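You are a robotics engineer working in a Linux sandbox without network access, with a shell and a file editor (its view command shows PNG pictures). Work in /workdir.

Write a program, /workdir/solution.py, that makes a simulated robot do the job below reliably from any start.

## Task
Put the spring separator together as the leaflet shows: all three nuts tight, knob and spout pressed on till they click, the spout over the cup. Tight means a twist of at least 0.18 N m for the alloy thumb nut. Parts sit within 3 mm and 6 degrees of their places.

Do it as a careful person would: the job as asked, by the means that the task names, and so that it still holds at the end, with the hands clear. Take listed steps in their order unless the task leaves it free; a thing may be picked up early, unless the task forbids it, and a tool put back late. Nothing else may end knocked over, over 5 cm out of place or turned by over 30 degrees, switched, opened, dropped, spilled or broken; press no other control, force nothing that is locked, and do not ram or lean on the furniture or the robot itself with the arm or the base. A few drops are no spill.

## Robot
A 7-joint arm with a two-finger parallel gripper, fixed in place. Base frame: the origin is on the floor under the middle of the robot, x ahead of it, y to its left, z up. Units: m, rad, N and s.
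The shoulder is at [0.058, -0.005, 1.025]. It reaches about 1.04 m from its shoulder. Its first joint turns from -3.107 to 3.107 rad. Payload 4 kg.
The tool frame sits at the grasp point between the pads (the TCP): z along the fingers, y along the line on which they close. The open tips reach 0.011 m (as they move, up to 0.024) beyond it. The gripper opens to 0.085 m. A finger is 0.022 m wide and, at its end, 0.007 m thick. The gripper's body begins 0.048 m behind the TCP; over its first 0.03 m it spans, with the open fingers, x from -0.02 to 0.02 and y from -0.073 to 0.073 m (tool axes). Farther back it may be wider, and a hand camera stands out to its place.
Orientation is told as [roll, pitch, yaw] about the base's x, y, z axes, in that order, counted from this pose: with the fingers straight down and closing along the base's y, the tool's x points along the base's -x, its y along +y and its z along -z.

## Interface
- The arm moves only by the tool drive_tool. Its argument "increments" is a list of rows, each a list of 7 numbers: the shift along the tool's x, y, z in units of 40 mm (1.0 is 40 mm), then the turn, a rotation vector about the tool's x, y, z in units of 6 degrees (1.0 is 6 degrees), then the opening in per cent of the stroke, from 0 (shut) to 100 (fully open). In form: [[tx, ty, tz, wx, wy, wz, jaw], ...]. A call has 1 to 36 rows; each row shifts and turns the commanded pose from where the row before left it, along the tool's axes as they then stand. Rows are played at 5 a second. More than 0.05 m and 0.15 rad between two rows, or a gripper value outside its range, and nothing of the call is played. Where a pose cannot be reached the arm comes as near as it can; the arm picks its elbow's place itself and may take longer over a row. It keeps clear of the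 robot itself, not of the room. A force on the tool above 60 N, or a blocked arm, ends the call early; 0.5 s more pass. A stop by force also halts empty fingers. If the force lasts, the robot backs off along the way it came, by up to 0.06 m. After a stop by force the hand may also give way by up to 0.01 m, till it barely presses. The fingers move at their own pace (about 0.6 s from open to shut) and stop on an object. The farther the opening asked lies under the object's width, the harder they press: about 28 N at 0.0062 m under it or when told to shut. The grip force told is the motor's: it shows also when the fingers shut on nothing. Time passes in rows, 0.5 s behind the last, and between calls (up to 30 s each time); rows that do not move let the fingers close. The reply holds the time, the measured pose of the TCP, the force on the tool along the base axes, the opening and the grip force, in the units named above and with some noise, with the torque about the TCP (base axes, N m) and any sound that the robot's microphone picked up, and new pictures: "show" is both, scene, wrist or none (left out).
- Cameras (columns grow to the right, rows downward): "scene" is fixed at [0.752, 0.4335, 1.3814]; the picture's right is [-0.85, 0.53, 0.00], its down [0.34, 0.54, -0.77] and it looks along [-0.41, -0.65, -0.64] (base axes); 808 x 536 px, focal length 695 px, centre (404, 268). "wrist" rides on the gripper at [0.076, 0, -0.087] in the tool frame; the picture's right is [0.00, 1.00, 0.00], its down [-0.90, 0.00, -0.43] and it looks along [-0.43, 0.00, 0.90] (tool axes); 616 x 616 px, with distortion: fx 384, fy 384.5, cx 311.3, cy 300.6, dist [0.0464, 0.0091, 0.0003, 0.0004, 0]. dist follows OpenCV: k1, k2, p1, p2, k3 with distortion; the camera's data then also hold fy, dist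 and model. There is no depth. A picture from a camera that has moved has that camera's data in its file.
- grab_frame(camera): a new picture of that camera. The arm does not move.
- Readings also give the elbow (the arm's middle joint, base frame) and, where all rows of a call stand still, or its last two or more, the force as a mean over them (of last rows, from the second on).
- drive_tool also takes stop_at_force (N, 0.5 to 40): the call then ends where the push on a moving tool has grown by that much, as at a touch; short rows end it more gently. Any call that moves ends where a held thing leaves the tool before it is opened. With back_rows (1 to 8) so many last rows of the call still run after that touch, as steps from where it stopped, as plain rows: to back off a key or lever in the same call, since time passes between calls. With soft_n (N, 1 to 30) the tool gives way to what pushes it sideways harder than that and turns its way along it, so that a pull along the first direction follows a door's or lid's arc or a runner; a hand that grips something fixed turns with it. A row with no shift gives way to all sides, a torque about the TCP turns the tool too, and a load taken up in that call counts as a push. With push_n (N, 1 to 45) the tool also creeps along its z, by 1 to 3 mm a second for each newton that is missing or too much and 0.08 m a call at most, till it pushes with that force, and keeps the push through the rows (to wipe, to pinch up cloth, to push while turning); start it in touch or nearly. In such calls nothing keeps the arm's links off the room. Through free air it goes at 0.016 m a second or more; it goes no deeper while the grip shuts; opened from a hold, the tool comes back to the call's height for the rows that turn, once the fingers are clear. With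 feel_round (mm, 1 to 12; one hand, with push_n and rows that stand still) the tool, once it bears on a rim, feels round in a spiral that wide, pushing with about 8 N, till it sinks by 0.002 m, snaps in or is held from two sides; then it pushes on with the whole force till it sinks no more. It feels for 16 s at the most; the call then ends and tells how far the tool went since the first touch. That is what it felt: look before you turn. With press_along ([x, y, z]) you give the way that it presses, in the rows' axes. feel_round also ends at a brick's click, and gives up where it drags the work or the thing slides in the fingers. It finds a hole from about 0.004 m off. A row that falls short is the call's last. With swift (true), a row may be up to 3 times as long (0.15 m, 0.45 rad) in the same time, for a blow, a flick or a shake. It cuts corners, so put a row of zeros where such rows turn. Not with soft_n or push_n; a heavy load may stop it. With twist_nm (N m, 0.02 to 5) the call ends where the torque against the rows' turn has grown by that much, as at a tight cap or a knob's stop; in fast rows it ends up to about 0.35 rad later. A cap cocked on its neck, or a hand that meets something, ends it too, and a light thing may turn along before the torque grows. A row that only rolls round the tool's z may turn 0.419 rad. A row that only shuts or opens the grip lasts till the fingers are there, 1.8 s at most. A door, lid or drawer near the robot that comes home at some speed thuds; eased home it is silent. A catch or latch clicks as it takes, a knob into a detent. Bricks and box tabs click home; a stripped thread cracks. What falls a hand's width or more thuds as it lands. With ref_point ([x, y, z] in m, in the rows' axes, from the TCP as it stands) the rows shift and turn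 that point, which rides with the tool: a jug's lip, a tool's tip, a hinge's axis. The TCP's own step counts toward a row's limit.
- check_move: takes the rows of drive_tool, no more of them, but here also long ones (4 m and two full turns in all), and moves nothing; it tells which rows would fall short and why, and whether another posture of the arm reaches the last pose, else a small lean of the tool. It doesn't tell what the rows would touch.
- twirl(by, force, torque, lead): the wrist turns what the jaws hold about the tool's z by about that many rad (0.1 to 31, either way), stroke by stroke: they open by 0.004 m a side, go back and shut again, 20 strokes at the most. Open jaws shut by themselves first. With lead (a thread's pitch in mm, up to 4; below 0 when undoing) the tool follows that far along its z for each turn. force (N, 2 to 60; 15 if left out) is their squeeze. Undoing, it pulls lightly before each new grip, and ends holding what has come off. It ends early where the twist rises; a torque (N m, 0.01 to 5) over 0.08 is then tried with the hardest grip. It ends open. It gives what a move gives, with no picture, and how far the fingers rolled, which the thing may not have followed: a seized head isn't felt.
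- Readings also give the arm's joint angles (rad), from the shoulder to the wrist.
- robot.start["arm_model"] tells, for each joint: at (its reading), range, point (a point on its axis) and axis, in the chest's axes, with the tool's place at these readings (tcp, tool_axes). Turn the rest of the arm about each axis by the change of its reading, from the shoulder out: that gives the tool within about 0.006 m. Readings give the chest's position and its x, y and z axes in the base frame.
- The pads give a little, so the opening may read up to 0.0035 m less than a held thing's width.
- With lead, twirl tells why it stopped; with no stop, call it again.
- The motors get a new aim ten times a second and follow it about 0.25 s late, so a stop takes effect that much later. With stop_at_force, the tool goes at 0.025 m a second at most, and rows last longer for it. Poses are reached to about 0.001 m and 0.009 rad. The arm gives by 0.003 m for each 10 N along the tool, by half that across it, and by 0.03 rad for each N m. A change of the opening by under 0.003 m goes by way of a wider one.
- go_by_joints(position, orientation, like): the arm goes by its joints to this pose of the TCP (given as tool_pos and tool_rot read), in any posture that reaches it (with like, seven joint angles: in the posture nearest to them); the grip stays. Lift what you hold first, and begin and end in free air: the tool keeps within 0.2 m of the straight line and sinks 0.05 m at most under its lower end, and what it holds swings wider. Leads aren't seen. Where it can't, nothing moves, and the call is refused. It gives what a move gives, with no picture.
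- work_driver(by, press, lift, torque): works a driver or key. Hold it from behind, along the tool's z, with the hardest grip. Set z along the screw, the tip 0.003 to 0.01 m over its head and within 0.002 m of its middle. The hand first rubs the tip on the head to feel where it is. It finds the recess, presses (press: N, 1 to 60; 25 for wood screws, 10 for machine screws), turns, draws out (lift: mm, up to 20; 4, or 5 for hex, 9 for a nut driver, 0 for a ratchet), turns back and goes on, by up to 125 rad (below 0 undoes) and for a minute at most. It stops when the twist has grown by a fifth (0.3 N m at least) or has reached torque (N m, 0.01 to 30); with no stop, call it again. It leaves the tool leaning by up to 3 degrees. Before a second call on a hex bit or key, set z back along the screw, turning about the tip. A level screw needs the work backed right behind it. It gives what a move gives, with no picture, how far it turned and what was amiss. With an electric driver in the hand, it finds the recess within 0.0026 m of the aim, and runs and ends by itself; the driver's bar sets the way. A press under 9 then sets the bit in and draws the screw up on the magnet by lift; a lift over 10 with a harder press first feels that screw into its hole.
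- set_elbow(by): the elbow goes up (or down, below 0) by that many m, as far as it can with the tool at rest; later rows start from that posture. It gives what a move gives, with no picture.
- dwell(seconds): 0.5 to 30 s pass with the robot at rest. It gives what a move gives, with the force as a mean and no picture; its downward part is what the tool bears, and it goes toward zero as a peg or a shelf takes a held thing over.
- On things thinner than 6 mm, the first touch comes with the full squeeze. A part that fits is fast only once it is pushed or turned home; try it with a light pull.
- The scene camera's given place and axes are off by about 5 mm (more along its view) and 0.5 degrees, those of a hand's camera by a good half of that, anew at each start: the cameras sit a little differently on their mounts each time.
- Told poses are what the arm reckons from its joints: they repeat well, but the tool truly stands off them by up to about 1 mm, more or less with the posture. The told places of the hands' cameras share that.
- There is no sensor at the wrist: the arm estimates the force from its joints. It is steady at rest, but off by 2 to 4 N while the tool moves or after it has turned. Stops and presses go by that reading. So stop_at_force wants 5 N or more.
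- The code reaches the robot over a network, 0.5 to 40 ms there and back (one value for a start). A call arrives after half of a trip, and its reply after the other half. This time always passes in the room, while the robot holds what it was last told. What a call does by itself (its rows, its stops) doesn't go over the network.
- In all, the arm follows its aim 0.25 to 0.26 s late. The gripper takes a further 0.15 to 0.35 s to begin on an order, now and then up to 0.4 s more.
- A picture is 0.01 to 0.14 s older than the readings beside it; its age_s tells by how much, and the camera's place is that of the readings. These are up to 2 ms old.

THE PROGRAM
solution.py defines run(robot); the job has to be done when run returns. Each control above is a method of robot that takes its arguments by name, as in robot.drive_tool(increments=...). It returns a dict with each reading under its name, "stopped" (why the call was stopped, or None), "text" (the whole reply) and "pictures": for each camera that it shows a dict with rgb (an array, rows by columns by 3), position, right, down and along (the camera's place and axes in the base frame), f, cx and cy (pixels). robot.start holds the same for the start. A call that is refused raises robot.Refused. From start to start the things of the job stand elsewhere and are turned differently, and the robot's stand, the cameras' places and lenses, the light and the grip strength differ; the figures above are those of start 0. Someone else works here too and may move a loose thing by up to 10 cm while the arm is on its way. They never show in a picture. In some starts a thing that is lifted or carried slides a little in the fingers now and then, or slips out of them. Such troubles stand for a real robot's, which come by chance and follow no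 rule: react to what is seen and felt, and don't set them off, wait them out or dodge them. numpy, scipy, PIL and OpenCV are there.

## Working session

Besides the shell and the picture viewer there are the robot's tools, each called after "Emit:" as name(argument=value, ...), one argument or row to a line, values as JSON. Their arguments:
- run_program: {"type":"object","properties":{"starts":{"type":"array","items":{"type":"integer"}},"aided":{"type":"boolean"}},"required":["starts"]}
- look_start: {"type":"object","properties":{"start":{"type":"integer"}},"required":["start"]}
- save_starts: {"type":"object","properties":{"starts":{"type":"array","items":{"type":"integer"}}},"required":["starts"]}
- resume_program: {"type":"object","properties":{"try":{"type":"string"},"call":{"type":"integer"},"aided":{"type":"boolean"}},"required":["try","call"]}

Start 0 reads:
time_s: 0.0
tool_pos: [0.4341, 0.1518, 1.0619]
tool_rot: [0.0, 0.0, 0.0]
force: [0.0, 0.0, 0.0]
moment: [0.0, 0.0, 0.0]
gripper_width: 0.0851
finger_force: 0.0
joint angles: [-0.349, 0.407, -1.075, 1.52, 0.36, 1.429, 2.398]
elbow: [0.209, -0.0631, 1.413]
chest position: [-0.0001, 0.0001, 1.0249]
chest axes: [[1.0, -0.0002, 0.0], [0.0002, 1.0, 0.0], [0.0, 0.0, 1.0]]
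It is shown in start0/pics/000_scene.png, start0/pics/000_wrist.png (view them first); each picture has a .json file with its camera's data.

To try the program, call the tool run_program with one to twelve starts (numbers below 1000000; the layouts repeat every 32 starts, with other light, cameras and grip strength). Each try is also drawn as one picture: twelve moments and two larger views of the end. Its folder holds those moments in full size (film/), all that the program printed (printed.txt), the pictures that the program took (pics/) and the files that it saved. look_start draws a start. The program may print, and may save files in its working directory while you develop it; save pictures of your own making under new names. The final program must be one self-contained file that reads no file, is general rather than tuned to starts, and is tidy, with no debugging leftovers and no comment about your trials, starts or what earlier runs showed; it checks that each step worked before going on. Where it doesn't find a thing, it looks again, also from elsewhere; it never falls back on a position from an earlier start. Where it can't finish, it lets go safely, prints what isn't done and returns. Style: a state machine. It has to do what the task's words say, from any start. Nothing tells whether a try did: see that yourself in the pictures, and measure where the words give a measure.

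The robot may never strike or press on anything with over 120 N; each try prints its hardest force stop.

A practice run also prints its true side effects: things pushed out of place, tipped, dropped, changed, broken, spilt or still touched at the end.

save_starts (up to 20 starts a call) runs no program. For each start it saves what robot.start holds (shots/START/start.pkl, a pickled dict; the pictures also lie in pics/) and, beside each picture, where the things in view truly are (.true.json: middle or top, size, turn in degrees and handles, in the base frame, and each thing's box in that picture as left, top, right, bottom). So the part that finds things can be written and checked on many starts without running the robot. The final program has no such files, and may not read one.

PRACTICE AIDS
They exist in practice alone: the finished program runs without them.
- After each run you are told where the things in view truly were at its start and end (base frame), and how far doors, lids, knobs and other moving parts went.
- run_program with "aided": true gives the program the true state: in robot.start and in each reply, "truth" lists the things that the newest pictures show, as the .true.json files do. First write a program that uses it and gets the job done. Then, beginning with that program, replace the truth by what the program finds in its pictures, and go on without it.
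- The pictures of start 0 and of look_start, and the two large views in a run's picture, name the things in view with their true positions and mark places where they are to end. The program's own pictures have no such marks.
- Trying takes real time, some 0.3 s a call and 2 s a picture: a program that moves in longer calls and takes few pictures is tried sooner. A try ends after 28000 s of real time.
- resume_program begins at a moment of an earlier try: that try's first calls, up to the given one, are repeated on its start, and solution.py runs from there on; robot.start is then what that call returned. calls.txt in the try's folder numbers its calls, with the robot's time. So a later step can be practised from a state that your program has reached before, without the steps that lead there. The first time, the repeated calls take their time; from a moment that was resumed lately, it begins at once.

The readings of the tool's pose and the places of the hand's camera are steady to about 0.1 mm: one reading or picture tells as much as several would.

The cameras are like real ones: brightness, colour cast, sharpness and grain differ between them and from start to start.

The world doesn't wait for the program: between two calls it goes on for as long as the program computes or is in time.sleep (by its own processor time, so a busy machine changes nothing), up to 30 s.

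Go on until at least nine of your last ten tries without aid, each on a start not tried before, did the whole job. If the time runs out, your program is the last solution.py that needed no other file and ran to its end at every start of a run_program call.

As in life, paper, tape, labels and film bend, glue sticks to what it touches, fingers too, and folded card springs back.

```bash
cd /workdir; ls -laR . | head -50; cat start0/pics/*.json; nproc; free -g; python3 -c "import cv2, scipy, numpy, sys; print(sys.version, cv2.__version__, scipy.__version__, numpy.__version__)"; pip list 2>/dev/null
```

```text
.:
total 16
drwxr-xr-x  4 agent agent 4096 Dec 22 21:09 .
drwxr-xr-x 22 root  root  4096 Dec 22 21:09 ..
drwxr-xr-x  2 agent agent 4096 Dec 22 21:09 pics
drwxr-xr-x  3 agent agent 4096 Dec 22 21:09 start0

./pics:
total 8
drwxr-xr-x 2 agent agent 4096 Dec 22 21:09 .
drwxr-xr-x 4 agent agent 4096 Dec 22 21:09 ..

./start0:
total 12
drwxr-xr-x 3 agent agent 4096 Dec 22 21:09 .
drwxr-xr-x 4 agent agent 4096 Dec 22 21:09 ..
drwxr-xr-x 2 agent agent 4096 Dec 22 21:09 pics

./start0/pics:
total 1184
drwxr-xr-x 2 agent agent   4096 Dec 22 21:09 .
drwxr-xr-x 3 agent agent   4096 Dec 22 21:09 ..
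-rw-r--r-- 1 agent agent    197 Jan  1  1970 000_scene.json
-rw-r--r-- 1 agent agent 645475 Jan  1  1970 000_scene.png
-rw-r--r-- 1 agent agent    273 Jan  1  1970 000_wrist.json
-rw-r--r-- 1 agent agent 545852 Jan  1  1970 000_wrist.png
{"position": [0.752, 0.4335, 1.3814], "right": [-0.8484, 0.5294, 0.0], "down": [0.3375, 0.5409, -0.7704], "along": [-0.4079, -0.6536, -0.6375], "f": 695.2, "cx": 404.0, "cy": 268.0, "age_s": 0.094}{"position": [0.3573, 0.1525, 1.1485], "right": [0.001, 1.0, -0.0005], "down": [0.9032, -0.0007, 0.4295], "along": [0.4295, -0.0009, -0.9032], "f": 384.0, "cx": 311.3, "cy": 300.6, "fy": 384.5, "dist": [0.0464, 0.0091, 0.0003, 0.0004, 0], "model": "radial", "age_s": 0.115}2
               total        used        free      shared  buff/cache   available
Mem:               3           0           3           0           0           3
Swap:              0           0           0
3.13.15 (main, Aug  5 2026, 12:25:43) [GCC 15.3.0] 4.12.0 1.16.1 2.3.5
```

View /workdir/start0/pics/000_scene.png

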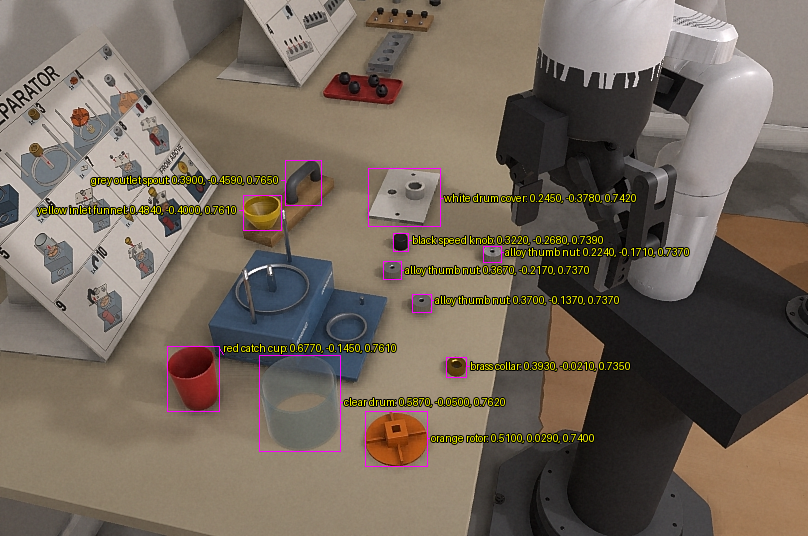

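View /workdir/start0/pics/000_wrist.png

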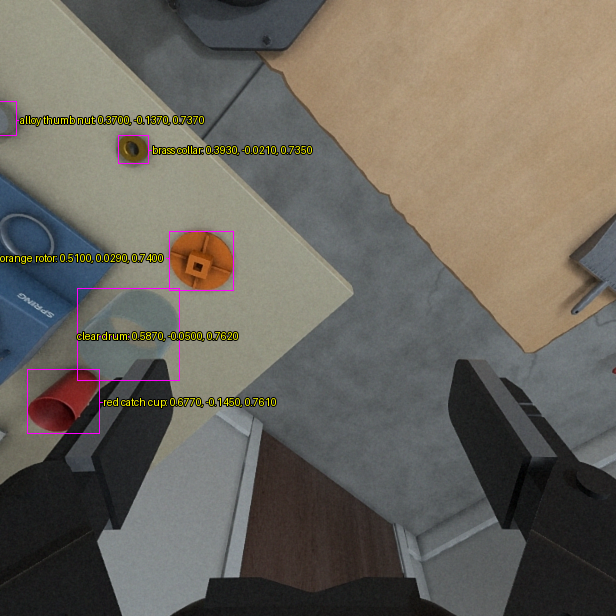

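Emit:
save_starts(
  starts=[0,1,2,3,4,5,6,7,8,9,10,11,12,13,14,15,16,17,18,19],
)

```text
shots/0: start.pkl, pics/000_scene.true.json, pics/000_wrist.true.json
shots/1: start.pkl, pics/000_scene.true.json, pics/000_wrist.true.json
shots/2: start.pkl, pics/000_scene.true.json, pics/000_wrist.true.json
shots/3: start.pkl, pics/000_scene.true.json, pics/000_wrist.true.json
shots/4: start.pkl, pics/000_scene.true.json, pics/000_wrist.true.json
shots/5: start.pkl, pics/000_scene.true.json, pics/000_wrist.true.json
shots/6: start.pkl, pics/000_scene.true.json, pics/000_wrist.true.json
shots/7: start.pkl, pics/000_scene.true.json, pics/000_wrist.true.json
shots/8: start.pkl, pics/000_scene.true.json, pics/000_wrist.true.json
shots/9: start.pkl, pics/000_scene.true.json, pics/000_wrist.true.json
shots/10: start.pkl, pics/000_scene.true.json, pics/000_wrist.true.json
shots/11: start.pkl, pics/000_scene.true.json, pics/000_wrist.true.json
shots/12: start.pkl, pics/000_scene.true.json, pics/000_wrist.true.json
shots/13: start.pkl, pics/000_scene.true.json, pics/000_wrist.true.json
shots/14: start.pkl, pics/000_scene.true.json, pics/000_wrist.true.json
shots/15: start.pkl, pics/000_scene.true.json, pics/000_wrist.true.json
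shots/16: start.pkl, pics/000_scene.true.json, pics/000_wrist.true.json
shots/17: start.pkl, pics/000_scene.true.json, pics/000_wrist.true.json
shots/18: start.pkl, pics/000_scene.true.json, pics/000_wrist.true.json
shots/19: start.pkl, pics/000_scene.true.json, pics/000_wrist.true.json
```

Emit:
look_start(
  start=1,
)

```text
time_s: 0.0
tool_pos: [0.251, 0.3816, 1.0226]
tool_rot: [0.0, 0.0, 0.0]
force: [0.0, 0.0, 0.0]
moment: [0.0, 0.0, 0.0]
gripper_width: 0.0852
finger_force: 0.1
joint angles: [1.105, 0.305, 0.002, 1.567, 0.0, 1.267, 2.037]
elbow: [0.1221, 0.1112, 1.426]
chest position: [-0.0001, -0.0002, 1.025]
chest axes: [[1.0, 0.0004, 0.0], [-0.0004, 1.0, 0.0], [0.0, 0.0, 1.0]]
pictures: runs/002_start1/pics/000_scene.png, runs/002_start1/pics/000_wrist.png
```

Emit:
save_starts(
  starts=[20,21,22,23,24,25,26,27,28,29,30,31],
)

```text
shots/20: start.pkl, pics/000_scene.true.json, pics/000_wrist.true.json
shots/21: start.pkl, pics/000_scene.true.json, pics/000_wrist.true.json
shots/22: start.pkl, pics/000_scene.true.json, pics/000_wrist.true.json
shots/23: start.pkl, pics/000_scene.true.json, pics/000_wrist.true.json
shots/24: start.pkl, pics/000_scene.true.json, pics/000_wrist.true.json
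shots/25: start.pkl, pics/000_scene.true.json, pics/000_wrist.true.json
shots/26: start.pkl, pics/000_scene.true.json, pics/000_wrist.true.json
shots/27: start.pkl, pics/000_scene.true.json, pics/000_wrist.true.json
shots/28: start.pkl, pics/000_scene.true.json, pics/000_wrist.true.json
shots/29: start.pkl, pics/000_scene.true.json, pics/000_wrist.true.json
shots/30: start.pkl, pics/000_scene.true.json, pics/000_wrist.true.json
shots/31: start.pkl, pics/000_scene.true.json, pics/000_wrist.true.json
```

```bash
cd /workdir; ls shots/0 shots/0/pics; cat shots/0/pics/000_scene.true.json; echo; python3 -c "
import pickle
d=pickle.load(open('shots/0/start.pkl','rb'))
for k,v in d.items():
    if k!='pictures': print(k, v)
for c,p in d['pictures'].items():
    print(c,{k:(v if k!='rgb' else v.shape) for k,v in p.items()})
"
```

```text
shots/0:
pics
start.pkl

shots/0/pics:
000_scene.json
000_scene.png
000_scene.true.json
000_wrist.json
000_wrist.png
000_wrist.true.json
{"time_s": 0.0, "things": [{"name": "brass collar", "centre": [0.393, -0.021, 0.735], "size": [0.024, 0.024, 0.01], "yaw": 81.0, "tilt": 0, "foot_top_z": [0.73, 0.74], "box": [446, 357, 466, 377]}, {"name": "orange rotor", "centre": [0.51, 0.029, 0.74], "size": [0.07, 0.07, 0.02], "yaw": -111.0, "tilt": 0, "foot_top_z": [0.73, 0.75], "box": [365, 411, 427, 466]}, {"name": "clear drum", "centre": [0.587, -0.05, 0.762], "size": [0.084, 0.084, 0.065], "yaw": 49.0, "tilt": 0, "foot_top_z": [0.73, 0.795], "box": [259, 355, 340, 451]}, {"name": "white drum cover", "centre": [0.245, -0.378, 0.742], "size": [0.146, 0.09, 0.024], "yaw": 45.0, "tilt": 0, "foot_top_z": [0.73, 0.754], "box": [368, 168, 440, 226]}, {"name": "yellow inlet funnel", "centre": [0.484, -0.4, 0.761], "size": [0.056, 0.056, 0.05], "yaw": 32.0, "tilt":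 0, "foot_top_z": [0.736, 0.786], "box": [243, 195, 281, 230]}, {"name": "red catch cup", "centre": [0.677, -0.145, 0.761], "size": [0.052, 0.051, 0.062], "yaw": 79.0, "tilt": 0, "foot_top_z": [0.73, 0.792], "box": [167, 346, 219, 411]}, {"name": "alloy thumb nut", "centre": [0.37, -0.137, 0.737], "size": [0.026, 0.026, 0.015], "yaw": 55.0, "tilt": 0, "foot_top_z": [0.73, 0.745], "box": [412, 294, 431, 312]}, {"name": "alloy thumb nut", "centre": [0.367, -0.217, 0.737], "size": [0.026, 0.026, 0.015], "yaw": 74.0, "tilt": 0, "foot_top_z": [0.73, 0.745], "box": [383, 261, 401, 279]}, {"name": "alloy thumb nut", "centre": [0.224, -0.171, 0.737], "size": [0.026, 0.026, 0.015], "yaw": -50.0, "tilt": 0, "foot_top_z": [0.73, 0.745], "box": [483, 246, 501, 262]}, {"name": "grey outlet spout", "centre": [0.39, -0.459, 0.765], "size": [0.021, 0.097, 0.057], "yaw": -58.0, "tilt": 0, "foot_top_z": [0.736, 0.793], "box": [285, 160, 321, 205]}, {"name": "black speed knob", "centre": [0.322, -0.268, 0.739], "size": [0.022, 0.022, 0.018], "yaw": 121.0, "tilt": 0, "foot_top_z": [0.73, 0.748], "box": [393, 233, 408, 251]}]}
stopped None
text time_s: 0.0
tool_pos: [0.4341, 0.1518, 1.0619]
tool_rot: [0.0, 0.0, 0.0]
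force: [0.0, 0.0, 0.0]
moment: [0.0, 0.0, 0.0]
gripper_width: 0.0851
finger_force: 0.0
joint angles: [-0.349, 0.407, -1.075, 1.52, 0.36, 1.429, 2.398]
elbow: [0.209, -0.0631, 1.413]
chest position: [-0.0001, 0.0001, 1.0249]
chest axes: [[1.0, -0.0002, 0.0], [0.0002, 1.0, 0.0], [0.0, 0.0, 1.0]]
time_s 0.0
tool_pos [0.4341, 0.1518, 1.0619]
tool_rot [0.0, 0.0, 0.0]
force [0.0, 0.0, 0.0]
moment [0.0, 0.0, 0.0]
gripper_width 0.0851
finger_force 0.0
joint angles [-0.349, 0.407, -1.075, 1.52, 0.36, 1.429, 2.398]
elbow [0.209, -0.0631, 1.413]
chest position [-0.0001, 0.0001, 1.0249]
chest axes [[1.0, -0.0002, 0.0], [0.0002, 1.0, 0.0], [0.0, 0.0, 1.0]]
arm_model {'at': [-0.34907, 0.40701, -1.07495, 1.51931, 0.35936, 1.4296, 2.39878], 'range': [[-3.05433, 3.05433], [-2.19911, 2.19911], [-3.05433, 3.05433], [0.03491, 2.53073], [-3.05433, 3.05433], [-2.04204, 2.04204], [-3.05433, 3.05433]], 'point': [[0.06, 0.0, -0.1284], [0.0582, -0.0051, 0.0], [0.1342, -0.0395, 0.1932], [0.2087, -0.0634, 0.3886], [0.3569, 0.0807, 0.3615], [0.4341, 0.1518, 0.3466], [0.434, 0.1519, 0.1791]], 'axis': [[0.0, 0.0, 1.0], [0.342, 0.9397, 0.0], [-0.372, 0.1354, -0.9183], [-0.5964, 0.7232, 0.3482], [-0.7295, -0.6693, 0.1408], [-0.6761, 0.7368, 0.0001], [0.0001, 0.0, 1.0]], 'slides': [False, False, False, False, False, False, False], 'tcp': [0.4339, 0.1519, 0.0371], 'tool_axes': [[-1.0, 0.0003, 0.0001], [0.0003, 1.0, 0.0], [-0.0001, 0.0, -1.0]]}
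scene {'position': array([0.752 , 0.4335, 1.3814]), 'right': array([-0.8484,  0.5294,  0.    ]), 'down': array([ 0.3375,  0.5409, -0.7704]), 'along': array([-0.4079, -0.6536, -0.6375]), 'f': 695.2, 'cx': 404.0, 'cy': 268.0, 'age_s': 0.094, 'rgb': (536, 808, 3)}
wrist {'position': array([0.3573, 0.1525, 1.1485]), 'right': array([ 1.e-03,  1.e+00, -5.e-04]), 'down': array([ 9.032e-01, -7.000e-04,  4.295e-01]), 'along': array([ 4.295e-01, -9.000e-04, -9.032e-01]), 'f': 384.0, 'cx': 311.3, 'cy': 300.6, 'fy': 384.5, 'dist': array([0.0464, 0.0091, 0.0003, 0.0004, 0.    ]), 'model': 'radial', 'age_s': 0.115, 'rgb': (616, 616, 3)}
```

View /workdir/runs/002_start1/pics/000_scene.png

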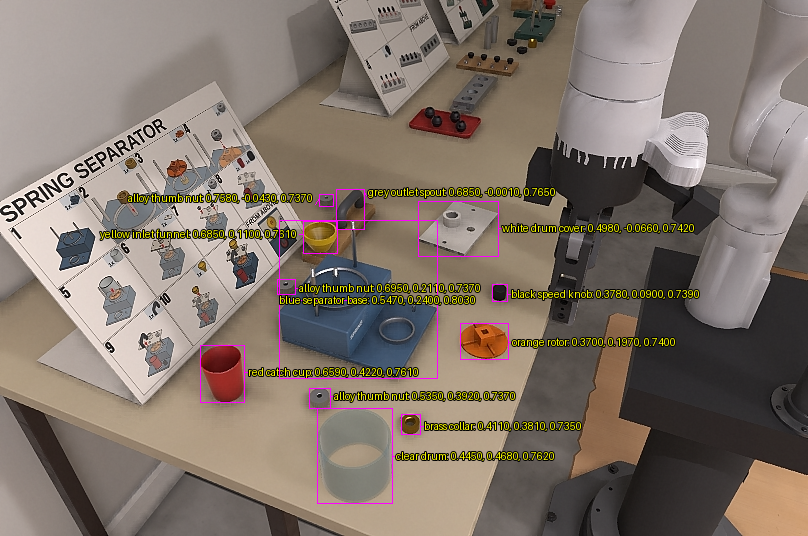

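```bash
cd /workdir; mkdir -p dev; cat > dev/ov.py <<'E'
import pickle, json, numpy as np, cv2
ims=[]
for s in range(32):
    d=pickle.load(open(f'shots/{s}/start.pkl','rb'))
    t=json.load(open(f'shots/{s}/pics/000_scene.true.json'))['things']
    p=d['pictures']['scene']
    print('==',s, d['tool_pos'], d['tool_rot'], p['position'], p['along'], p['f'], p['rgb'].shape, d['chest position'], d['pictures']['wrist']['f'], d['pictures']['wrist']['rgb'].shape, d['joint angles'])
    for x in t:
        print('   ',x['name'],x.get('centre'),x['size'],x['yaw'],x['tilt'],x['foot_top_z'], {k:v for k,v in x.items() if k not in ('name','centre','size','yaw','tilt','foot_top_z','box')}) if s<4 or 'base' in x['name'] else None
    ims.append(p['rgb'][:,:,::-1])
for k in range(4):
    g=np.vstack([np.hstack([cv2.resize(ims[k*8+r*2+c],(808,536)) for c in range(2)]) for r in range(4)])
    cv2.imwrite(f'dev/ov{k}.png',g)
E
python3 dev/ov.py
```

```text
== 0 [0.4341, 0.1518, 1.0619] [0.0, 0.0, 0.0] [0.752  0.4335 1.3814] [-0.4079 -0.6536 -0.6375] 695.2 (536, 808, 3) [-0.0001, 0.0001, 1.0249] 384.0 (616, 616, 3) [-0.349, 0.407, -1.075, 1.52, 0.36, 1.429, 2.398]
    brass collar [0.393, -0.021, 0.735] [0.024, 0.024, 0.01] 81.0 0 [0.73, 0.74] {}
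    orange rotor [0.51, 0.029, 0.74] [0.07, 0.07, 0.02] -111.0 0 [0.73, 0.75] {}
    clear drum [0.587, -0.05, 0.762] [0.084, 0.084, 0.065] 49.0 0 [0.73, 0.795] {}
    white drum cover [0.245, -0.378, 0.742] [0.146, 0.09, 0.024] 45.0 0 [0.73, 0.754] {}
    yellow inlet funnel [0.484, -0.4, 0.761] [0.056, 0.056, 0.05] 32.0 0 [0.736, 0.786] {}
    red catch cup [0.677, -0.145, 0.761] [0.052, 0.051, 0.062] 79.0 0 [0.73, 0.792] {}
    alloy thumb nut [0.37, -0.137, 0.737] [0.026, 0.026, 0.015] 55.0 0 [0.73, 0.745] {}
    alloy thumb nut [0.367, -0.217, 0.737] [0.026, 0.026, 0.015] 74.0 0 [0.73, 0.745] {}
    alloy thumb nut [0.224, -0.171, 0.737] [0.026, 0.026, 0.015] -50.0 0 [0.73, 0.745] {}
    grey outlet spout [0.39, -0.459, 0.765] [0.021, 0.097, 0.057] -58.0 0 [0.736, 0.793] {}
    black speed knob [0.322, -0.268, 0.739] [0.022, 0.022, 0.018] 121.0 0 [0.73, 0.748] {}
== 1 [0.251, 0.3816, 1.0226] [0.0, 0.0, 0.0] [0.2189 0.8726 1.4031] [ 0.304  -0.7272 -0.6154] 644.1 (536, 808, 3) [-0.0001, -0.0002, 1.025] 384.0 (616, 616, 3) [1.105, 0.305, 0.002, 1.567, 0.0, 1.267, 2.037]
    brass collar [0.411, 0.381, 0.735] [0.024, 0.024, 0.01] -31.0 0 [0.73, 0.74] {}
    orange rotor [0.37, 0.197, 0.74] [0.07, 0.07, 0.02] 43.0 0 [0.73, 0.75] {}
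    clear drum [0.445, 0.468, 0.762] [0.084, 0.084, 0.065] 177.0 0 [0.73, 0.795] {}
    white drum cover [0.498, -0.066, 0.742] [0.146, 0.09, 0.024] -97.0 0 [0.73, 0.754] {}
    yellow inlet funnel [0.685, 0.11, 0.761] [0.056, 0.056, 0.05] 90.0 0 [0.736, 0.786] {}
    red catch cup [0.659, 0.422, 0.761] [0.052, 0.051, 0.062] 132.0 0 [0.73, 0.792] {}
    alloy thumb nut [0.535, 0.392, 0.737] [0.026, 0.026, 0.015] 6.0 0 [0.73, 0.745] {}
    alloy thumb nut [0.695, 0.211, 0.737] [0.026, 0.026, 0.015] -55.0 0 [0.73, 0.745] {}
    alloy thumb nut [0.758, -0.043, 0.737] [0.026, 0.026, 0.015] -79.0 0 [0.73, 0.745] {}
    grey outlet spout [0.685, -0.001, 0.765] [0.021, 0.097, 0.057] 0.0 0 [0.736, 0.793] {}
    black speed knob [0.378, 0.09, 0.739] [0.022, 0.022, 0.018] 109.0 0 [0.73, 0.748] {}
    blue separator base [0.547, 0.24, 0.803] [0.15, 0.185, 0.146] -90.0 0 [0.73, 0.876] {}
== 2 [0.2991, 0.3491, 1.0415] [0.0, 0.0, 0.0] [ 0.0155 -0.3574  1.403 ] [ 0.6041  0.5577 -0.5693] 736.3 (536, 808, 3) [-0.0001, 0.0, 1.0249] 384.0 (616, 616, 3) [0.958, 0.286, -0.01, 1.534, 0.003, 1.323, 2.171]
    brass collar [0.662, 0.385, 0.735] [0.024, 0.024, 0.01] 74.0 0 [0.73, 0.74] {}
    orange rotor [0.459, 0.343, 0.74] [0.07, 0.07, 0.02] 168.0 0 [0.73, 0.75] {}
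    clear drum [0.558, 0.384, 0.762] [0.084, 0.084, 0.065] -1.0 0 [0.73, 0.795] {}
    white drum cover [0.648, -0.15, 0.742] [0.146, 0.09, 0.024] 166.0 0 [0.73, 0.754] {}
    yellow inlet funnel [0.789, 0.047, 0.761] [0.056, 0.056, 0.05] 93.0 0 [0.736, 0.786] {}
    red catch cup [0.776, 0.324, 0.761] [0.052, 0.051, 0.062] -174.0 0 [0.73, 0.792] {}
    alloy thumb nut [0.49, 0.056, 0.737] [0.026, 0.026, 0.015] -140.0 0 [0.73, 0.745] {}
    alloy thumb nut [0.614, 0.053, 0.737] [0.026, 0.026, 0.015] -96.0 0 [0.73, 0.745] {}
    alloy thumb nut [0.636, 0.304, 0.737] [0.026, 0.026, 0.015] 14.0 0 [0.73, 0.745] {}
    grey outlet spout [0.795, -0.064, 0.765] [0.021, 0.097, 0.057] 3.0 0 [0.736, 0.793] {}
    black speed knob [0.463, -0.005, 0.739] [0.022, 0.022, 0.018] -16.0 0 [0.73, 0.748] {}
== 3 [0.2674, 0.4502, 0.9931] [0.0, 0.0, 0.0] [ 0.5041 -0.7875  1.679 ] [ 0.0181  0.7599 -0.6497] 736.3 (536, 808, 3) [-0.0002, 0.0001, 1.0248] 384.0 (616, 616, 3) [1.154, 0.483, 0.026, 1.393, -0.012, 1.265, 2.016]
    brass collar [0.432, 0.278, 0.735] [0.024, 0.024, 0.01] -25.0 0 [0.73, 0.74] {}
    orange rotor [0.478, 0.407, 0.74] [0.07, 0.07, 0.02] -173.0 0 [0.73, 0.75] {}
    clear drum [0.608, 0.402, 0.762] [0.084, 0.084, 0.065] -116.0 0 [0.73, 0.795] {}
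    white drum cover [0.634, 0.007, 0.742] [0.146, 0.09, 0.024] 80.0 0 [0.73, 0.754] {}
    yellow inlet funnel [0.736, 0.095, 0.761] [0.056, 0.056, 0.05] 90.0 0 [0.736, 0.786] {}
    red catch cup [0.77, 0.429, 0.761] [0.052, 0.051, 0.062] -129.0 0 [0.73, 0.792] {}
    alloy thumb nut [0.749, 0.179, 0.737] [0.026, 0.026, 0.015] 112.0 0 [0.73, 0.745] {}
    alloy thumb nut [0.491, 0.004, 0.737] [0.026, 0.026, 0.015] 44.0 0 [0.73, 0.745] {}
    alloy thumb nut [0.41, 0.101, 0.737] [0.026, 0.026, 0.015] 33.0 0 [0.73, 0.745] {}
    grey outlet spout [0.737, -0.016, 0.765] [0.021, 0.097, 0.057] 0.0 0 [0.736, 0.793] {}
    black speed knob [0.475, -0.073, 0.739] [0.022, 0.022, 0.018] 50.0 0 [0.73, 0.748] {}
== 4 [0.4649, 0.062, 1.0646] [-0.002, -0.002, -0.002] [0.3863 0.7532 1.536 ] [ 0.161  -0.557  -0.8147] 688.3 (536, 808, 3) [0.0001, 0.0, 1.0247] 384.0 (616, 616, 3) [-0.543, 0.4, -1.021, 1.497, 0.344, 1.435, 2.651]
    blue separator base [0.598, 0.24, 0.803] [0.15, 0.185, 0.146] -90.0 0 [0.73, 0.876] {}
== 5 [0.5422, -0.0422, 1.0] [0.0, -0.002, 0.0] [0.1153 0.7728 1.5218] [ 0.3337 -0.5895 -0.7356] 670.9 (536, 808, 3) [-0.0002, -0.0001, 1.0247] 384.0 (616, 616, 3) [0.391, 0.522, 0.784, 1.443, -0.372, 1.326, -2.726]
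    blue separator base [0.497, 0.24, 0.803] [0.15, 0.185, 0.146] -90.0 0 [0.73, 0.876] {}
== 6 [0.4575, -0.0489, 1.0715] [0.0, -0.002, 0.0] [0.1366 0.6886 1.3265] [ 0.4701 -0.6733 -0.5707] 626.2 (536, 808, 3) [0.0, 0.0001, 1.0247] 384.0 (616, 616, 3) [2.1, -0.763, 1.384, 1.557, 0.757, 1.707, 2.487]
    blue separator base [0.647, 0.14, 0.803] [0.15, 0.185, 0.146] -90.0 0 [0.73, 0.876] {}
== 7 [0.534, -0.0166, 0.9918] [0.0, 0.002, 0.0] [0.6336 0.7982 1.506 ] [-0.0307 -0.6442 -0.7642] 665.3 (536, 808, 3) [-0.0, -0.0, 1.0248] 384.0 (616, 616, 3) [-0.674, 0.723, -1.19, 1.447, 0.668, 1.421, 2.615]
    blue separator base [0.647, 0.24, 0.803] [0.15, 0.185, 0.146] -90.0 0 [0.73, 0.876] {}
== 8 [0.5006, 0.0774, 1.017] [0.002, 0.0, 0.002] [0.2128 0.8402 1.866 ] [ 0.2439 -0.5586 -0.7928] 736.3 (536, 808, 3) [-0.0, -0.0001, 1.0249] 384.0 (616, 616, 3) [-0.405, 0.506, -0.915, 1.491, 0.403, 1.342, 2.604]
    blue separator base [0.597, 0.14, 0.803] [0.15, 0.185, 0.146] -90.0 0 [0.73, 0.876] {}
== 9 [0.216, 0.39, 1.0153] [0.0, 0.002, -0.002] [ 0.3426 -0.2357  1.6232] [ 0.1756  0.5349 -0.8264] 623.0 (536, 808, 3) [0.0, 0.0, 1.025] 384.0 (616, 616, 3) [1.168, 0.298, -0.024, 1.606, 0.005, 1.239, 1.948]
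== 10 [0.541, -0.0529, 1.0139] [0.0, 0.0, 0.002] [ 0.1547 -0.4474  1.3223] [ 0.4395  0.7325 -0.5199] 700.1 (536, 808, 3) [-0.0, -0.0, 1.0248] 384.0 (616, 616, 3) [0.354, 0.506, 0.763, 1.41, -0.349, 1.363, -2.724]
    blue separator base [0.597, 0.24, 0.803] [0.15, 0.185, 0.146] -90.0 0 [0.73, 0.876] {}
== 11 [0.3306, 0.3196, 1.0138] [0.0, 0.0, 0.002] [0.0548 0.8198 1.4473] [ 0.3925 -0.6109 -0.6875] 636.5 (536, 808, 3) [-0.0, 0.0, 1.0248] 384.0 (616, 616, 3) [0.855, 0.295, -0.012, 1.614, 0.003, 1.232, 2.274]
    blue separator base [0.547, 0.29, 0.803] [0.15, 0.185, 0.146] -90.0 0 [0.73, 0.876] {}
== 12 [0.4693, -0.1589, 1.059] [-0.002, -0.002, 0.002] [-0.0052  0.878   1.738 ] [ 0.4323 -0.5471 -0.7168] 736.3 (536, 808, 3) [-0.0002, -0.0, 1.0248] 384.0 (616, 616, 3) [0.19, 0.372, 0.829, 1.463, -0.274, 1.426, -2.498]
== 13 [0.5123, -0.1795, 1.0238] [0.0, -0.002, 0.004] [0.2374 0.6667 1.5325] [ 0.305  -0.5488 -0.7783] 564.2 (536, 808, 3) [-0.0, -0.0001, 1.0249] 384.0 (616, 616, 3) [0.051, 0.494, 0.707, 1.375, -0.319, 1.384, -2.484]
== 14 [0.4097, 0.2088, 1.0767] [0.0, 0.0, 0.002] [0.4582 0.8267 1.3665] [ 0.0852 -0.8005 -0.5933] 682.4 (536, 808, 3) [0.0001, -0.0001, 1.0246] 384.0 (616, 616, 3) [0.093, 0.284, -0.599, 1.477, 0.161, 1.429, 2.449]
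    blue separator base [0.597, 0.14, 0.803] [0.15, 0.185, 0.146] -90.0 0 [0.73, 0.876] {}
== 15 [0.4596, 0.0124, 1.0397] [0.002, 0.0, 0.0] [0.0018 0.6872 1.3607] [ 0.6285 -0.554  -0.546 ] 728.8 (536, 808, 3) [-0.0001, -0.0001, 1.0247] 384.0 (616, 616, 3) [-0.812, 0.817, -1.703, 1.585, 0.812, 1.658, 2.281]
    blue separator base [0.647, 0.19, 0.803] [0.15, 0.185, 0.146] -90.0 0 [0.73, 0.876] {}
== 16 [0.5082, 0.1709, 0.9981] [0.002, 0.0, -0.002] [0.2044 0.7216 1.8608] [ 0.2351 -0.4888 -0.8401] 736.3 (536, 808, 3) [-0.0001, -0.0, 1.0246] 384.0 (616, 616, 3) [-0.082, 0.548, -0.737, 1.422, 0.37, 1.311, 2.466]
    blue separator base [0.497, 0.09, 0.803] [0.15, 0.185, 0.146] -90.0 0 [0.73, 0.876] {}
== 17 [0.4426, 0.3155, 1.049] [0.002, -0.002, 0.002] [ 0.1076 -0.4342  1.596 ] [ 0.3833  0.4715 -0.7942] 596.2 (536, 808, 3) [0.0, -0.0002, 1.0247] 384.0 (616, 616, 3) [0.674, 0.454, -0.021, 1.26, 0.009, 1.428, 2.449]
    blue separator base [0.497, 0.09, 0.803] [0.15, 0.185, 0.146] -90.0 0 [0.73, 0.876] {}
== 18 [0.2423, 0.3903, 1.0728] [0.0, 0.0, -0.002] [ 0.66   -0.3185  1.6017] [-0.1497  0.5823 -0.7991] 608.2 (536, 808, 3) [0.0, 0.0001, 1.0251] 384.0 (616, 616, 3) [1.089, 0.29, -0.059, 1.426, 0.017, 1.424, 1.993]
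== 19 [0.438, -0.1397, 1.0536] [0.0, 0.0, 0.002] [0.1105 0.585  1.5434] [ 0.3748 -0.5196 -0.7678] 562.6 (536, 808, 3) [-0.0003, -0.0001, 1.0247] 384.0 (616, 616, 3) [0.017, 0.239, 0.483, 1.58, -0.113, 1.351, -2.662]
    blue separator base [0.547, 0.14, 0.803] [0.15, 0.185, 0.146] -90.0 0 [0.73, 0.876] {}
== 20 [0.3164, 0.3338, 1.0757] [0.0, 0.0, 0.0] [0.3121 0.7417 1.5902] [ 0.23   -0.5448 -0.8064] 704.4 (536, 808, 3) [-0.0001, -0.0, 1.0249] 384.0 (616, 616, 3) [0.887, 0.265, -0.035, 1.452, 0.01, 1.424, 2.22]
    blue separator base [0.597, 0.29, 0.803] [0.15, 0.185, 0.146] -90.0 0 [0.73, 0.876] {}
== 21 [0.2335, 0.3592, 1.0502] [0.0, 0.0, 0.002] [0.5878 0.8872 1.4037] [-0.0466 -0.7852 -0.6175] 654.9 (536, 808, 3) [-0.0001, -0.0, 1.0249] 384.0 (616, 616, 3) [1.114, 0.225, -0.003, 1.588, 0.002, 1.328, 2.025]
== 22 [0.3029, 0.3459, 1.0322] [0.0, 0.0, 0.0] [ 0.3594 -0.3552  1.5563] [ 0.1799  0.617  -0.7661] 640.7 (536, 808, 3) [0.0002, 0.0, 1.0247] 384.0 (616, 616, 3) [0.953, 0.29, -0.002, 1.559, 0.0, 1.293, 2.187]
    blue separator base [0.597, 0.24, 0.803] [0.15, 0.185, 0.146] -90.0 0 [0.73, 0.876] {}
== 23 [0.4231, 0.1799, 1.0781] [0.0, 0.0, 0.002] [ 0.3316 -0.5536  1.4457] [ 0.2556  0.6964 -0.6706] 664.0 (536, 808, 3) [-0.0001, 0.0001, 1.0249] 384.0 (616, 616, 3) [0.037, 0.274, -0.562, 1.48, 0.147, 1.429, 2.539]
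    blue separator base [0.647, 0.09, 0.803] [0.15, 0.185, 0.146] -90.0 0 [0.73, 0.876] {}
== 24 [0.46, -0.0187, 1.0714] [0.002, -0.002, -0.002] [0.314  0.585  1.6188] [ 0.169  -0.4939 -0.8529] 688.9 (536, 808, 3) [-0.0, 0.0002, 1.0247] 384.0 (616, 616, 3) [2.173, -0.763, 1.384, 1.557, 0.756, 1.707, 2.41]
    blue separator base [0.547, 0.14, 0.803] [0.15, 0.185, 0.146] -90.0 0 [0.73, 0.876] {}
== 25 [0.2886, 0.3144, 1.0257] [0.0, 0.0, 0.0] [ 0.2253 -0.2346  1.566 ] [ 0.3123  0.5178 -0.7964] 603.7 (536, 808, 3) [-0.0001, 0.0002, 1.0249] 384.0 (616, 616, 3) [0.859, 0.222, -0.099, 1.676, 0.023, 1.246, 2.178]
    blue separator base [0.598, 0.29, 0.803] [0.15, 0.185, 0.146] -90.0 0 [0.73, 0.876] {}
== 26 [0.4645, -0.282, 1.0608] [-0.002, 0.002, 0.0] [0.5919 0.3604 1.5975] [-0.1824 -0.5803 -0.7937] 648.3 (536, 808, 3) [0.0, 0.0, 1.0247] 384.0 (616, 616, 3) [-0.3, 0.466, 0.522, 1.251, -0.225, 1.482, -2.346]
    blue separator base [0.521, -0.182, 0.803] [0.15, 0.185, 0.146] -135.0 0 [0.73, 0.876] {}
== 27 [0.4766, 0.2626, 1.0423] [0.002, 0.0, 0.002] [ 0.117  -0.3351  1.4919] [ 0.4651  0.543  -0.6992] 704.0 (536, 808, 3) [0.0001, -0.0, 1.0249] 384.0 (616, 616, 3) [0.361, 0.471, -0.328, 1.281, 0.148, 1.41, 2.463]
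    blue separator base [0.547, 0.24, 0.803] [0.15, 0.185, 0.146] -90.0 0 [0.73, 0.876] {}
== 28 [0.3521, 0.2823, 1.0856] [0.0, 0.0, 0.0] [0.5198 0.7992 1.4553] [ 0.0608 -0.7365 -0.6737] 592.5 (536, 808, 3) [0.0, -0.0001, 1.0249] 384.0 (616, 616, 3) [0.667, 0.23, -0.127, 1.468, 0.03, 1.443, 2.346]
    blue separator base [0.598, 0.14, 0.803] [0.15, 0.185, 0.146] -90.0 0 [0.73, 0.876] {}
== 29 [0.4562, 0.0537, 1.0428] [-0.002, 0.0, 0.003] [-0.291   0.4939  1.8518] [ 0.5385 -0.1478 -0.8296] 736.3 (536, 808, 3) [0.0001, -0.0001, 1.0249] 384.0 (616, 616, 3) [-0.628, 0.431, -1.121, 1.578, 0.394, 1.382, 2.615]
    blue separator base [0.43, 0.345, 0.803] [0.15, 0.185, 0.146] -45.0 0 [0.73, 0.876] {}
== 30 [0.4988, -0.2155, 1.0155] [0.0, -0.001, 0.0] [0.062  0.9797 1.5588] [ 0.3923 -0.7002 -0.5965] 736.3 (536, 808, 3) [-0.0, 0.0001, 1.0247] 384.0 (616, 616, 3) [-0.068, 0.494, 0.639, 1.386, -0.293, 1.358, -2.431]
== 31 [0.4508, -0.0882, 1.0432] [0.0, 0.0, 0.0] [0.156  0.7518 1.5455] [ 0.3429 -0.5469 -0.7638] 599.5 (536, 808, 3) [-0.0, -0.0002, 1.0248] 384.0 (616, 616, 3) [0.236, 0.25, 0.597, 1.616, -0.145, 1.319, -2.759]
```

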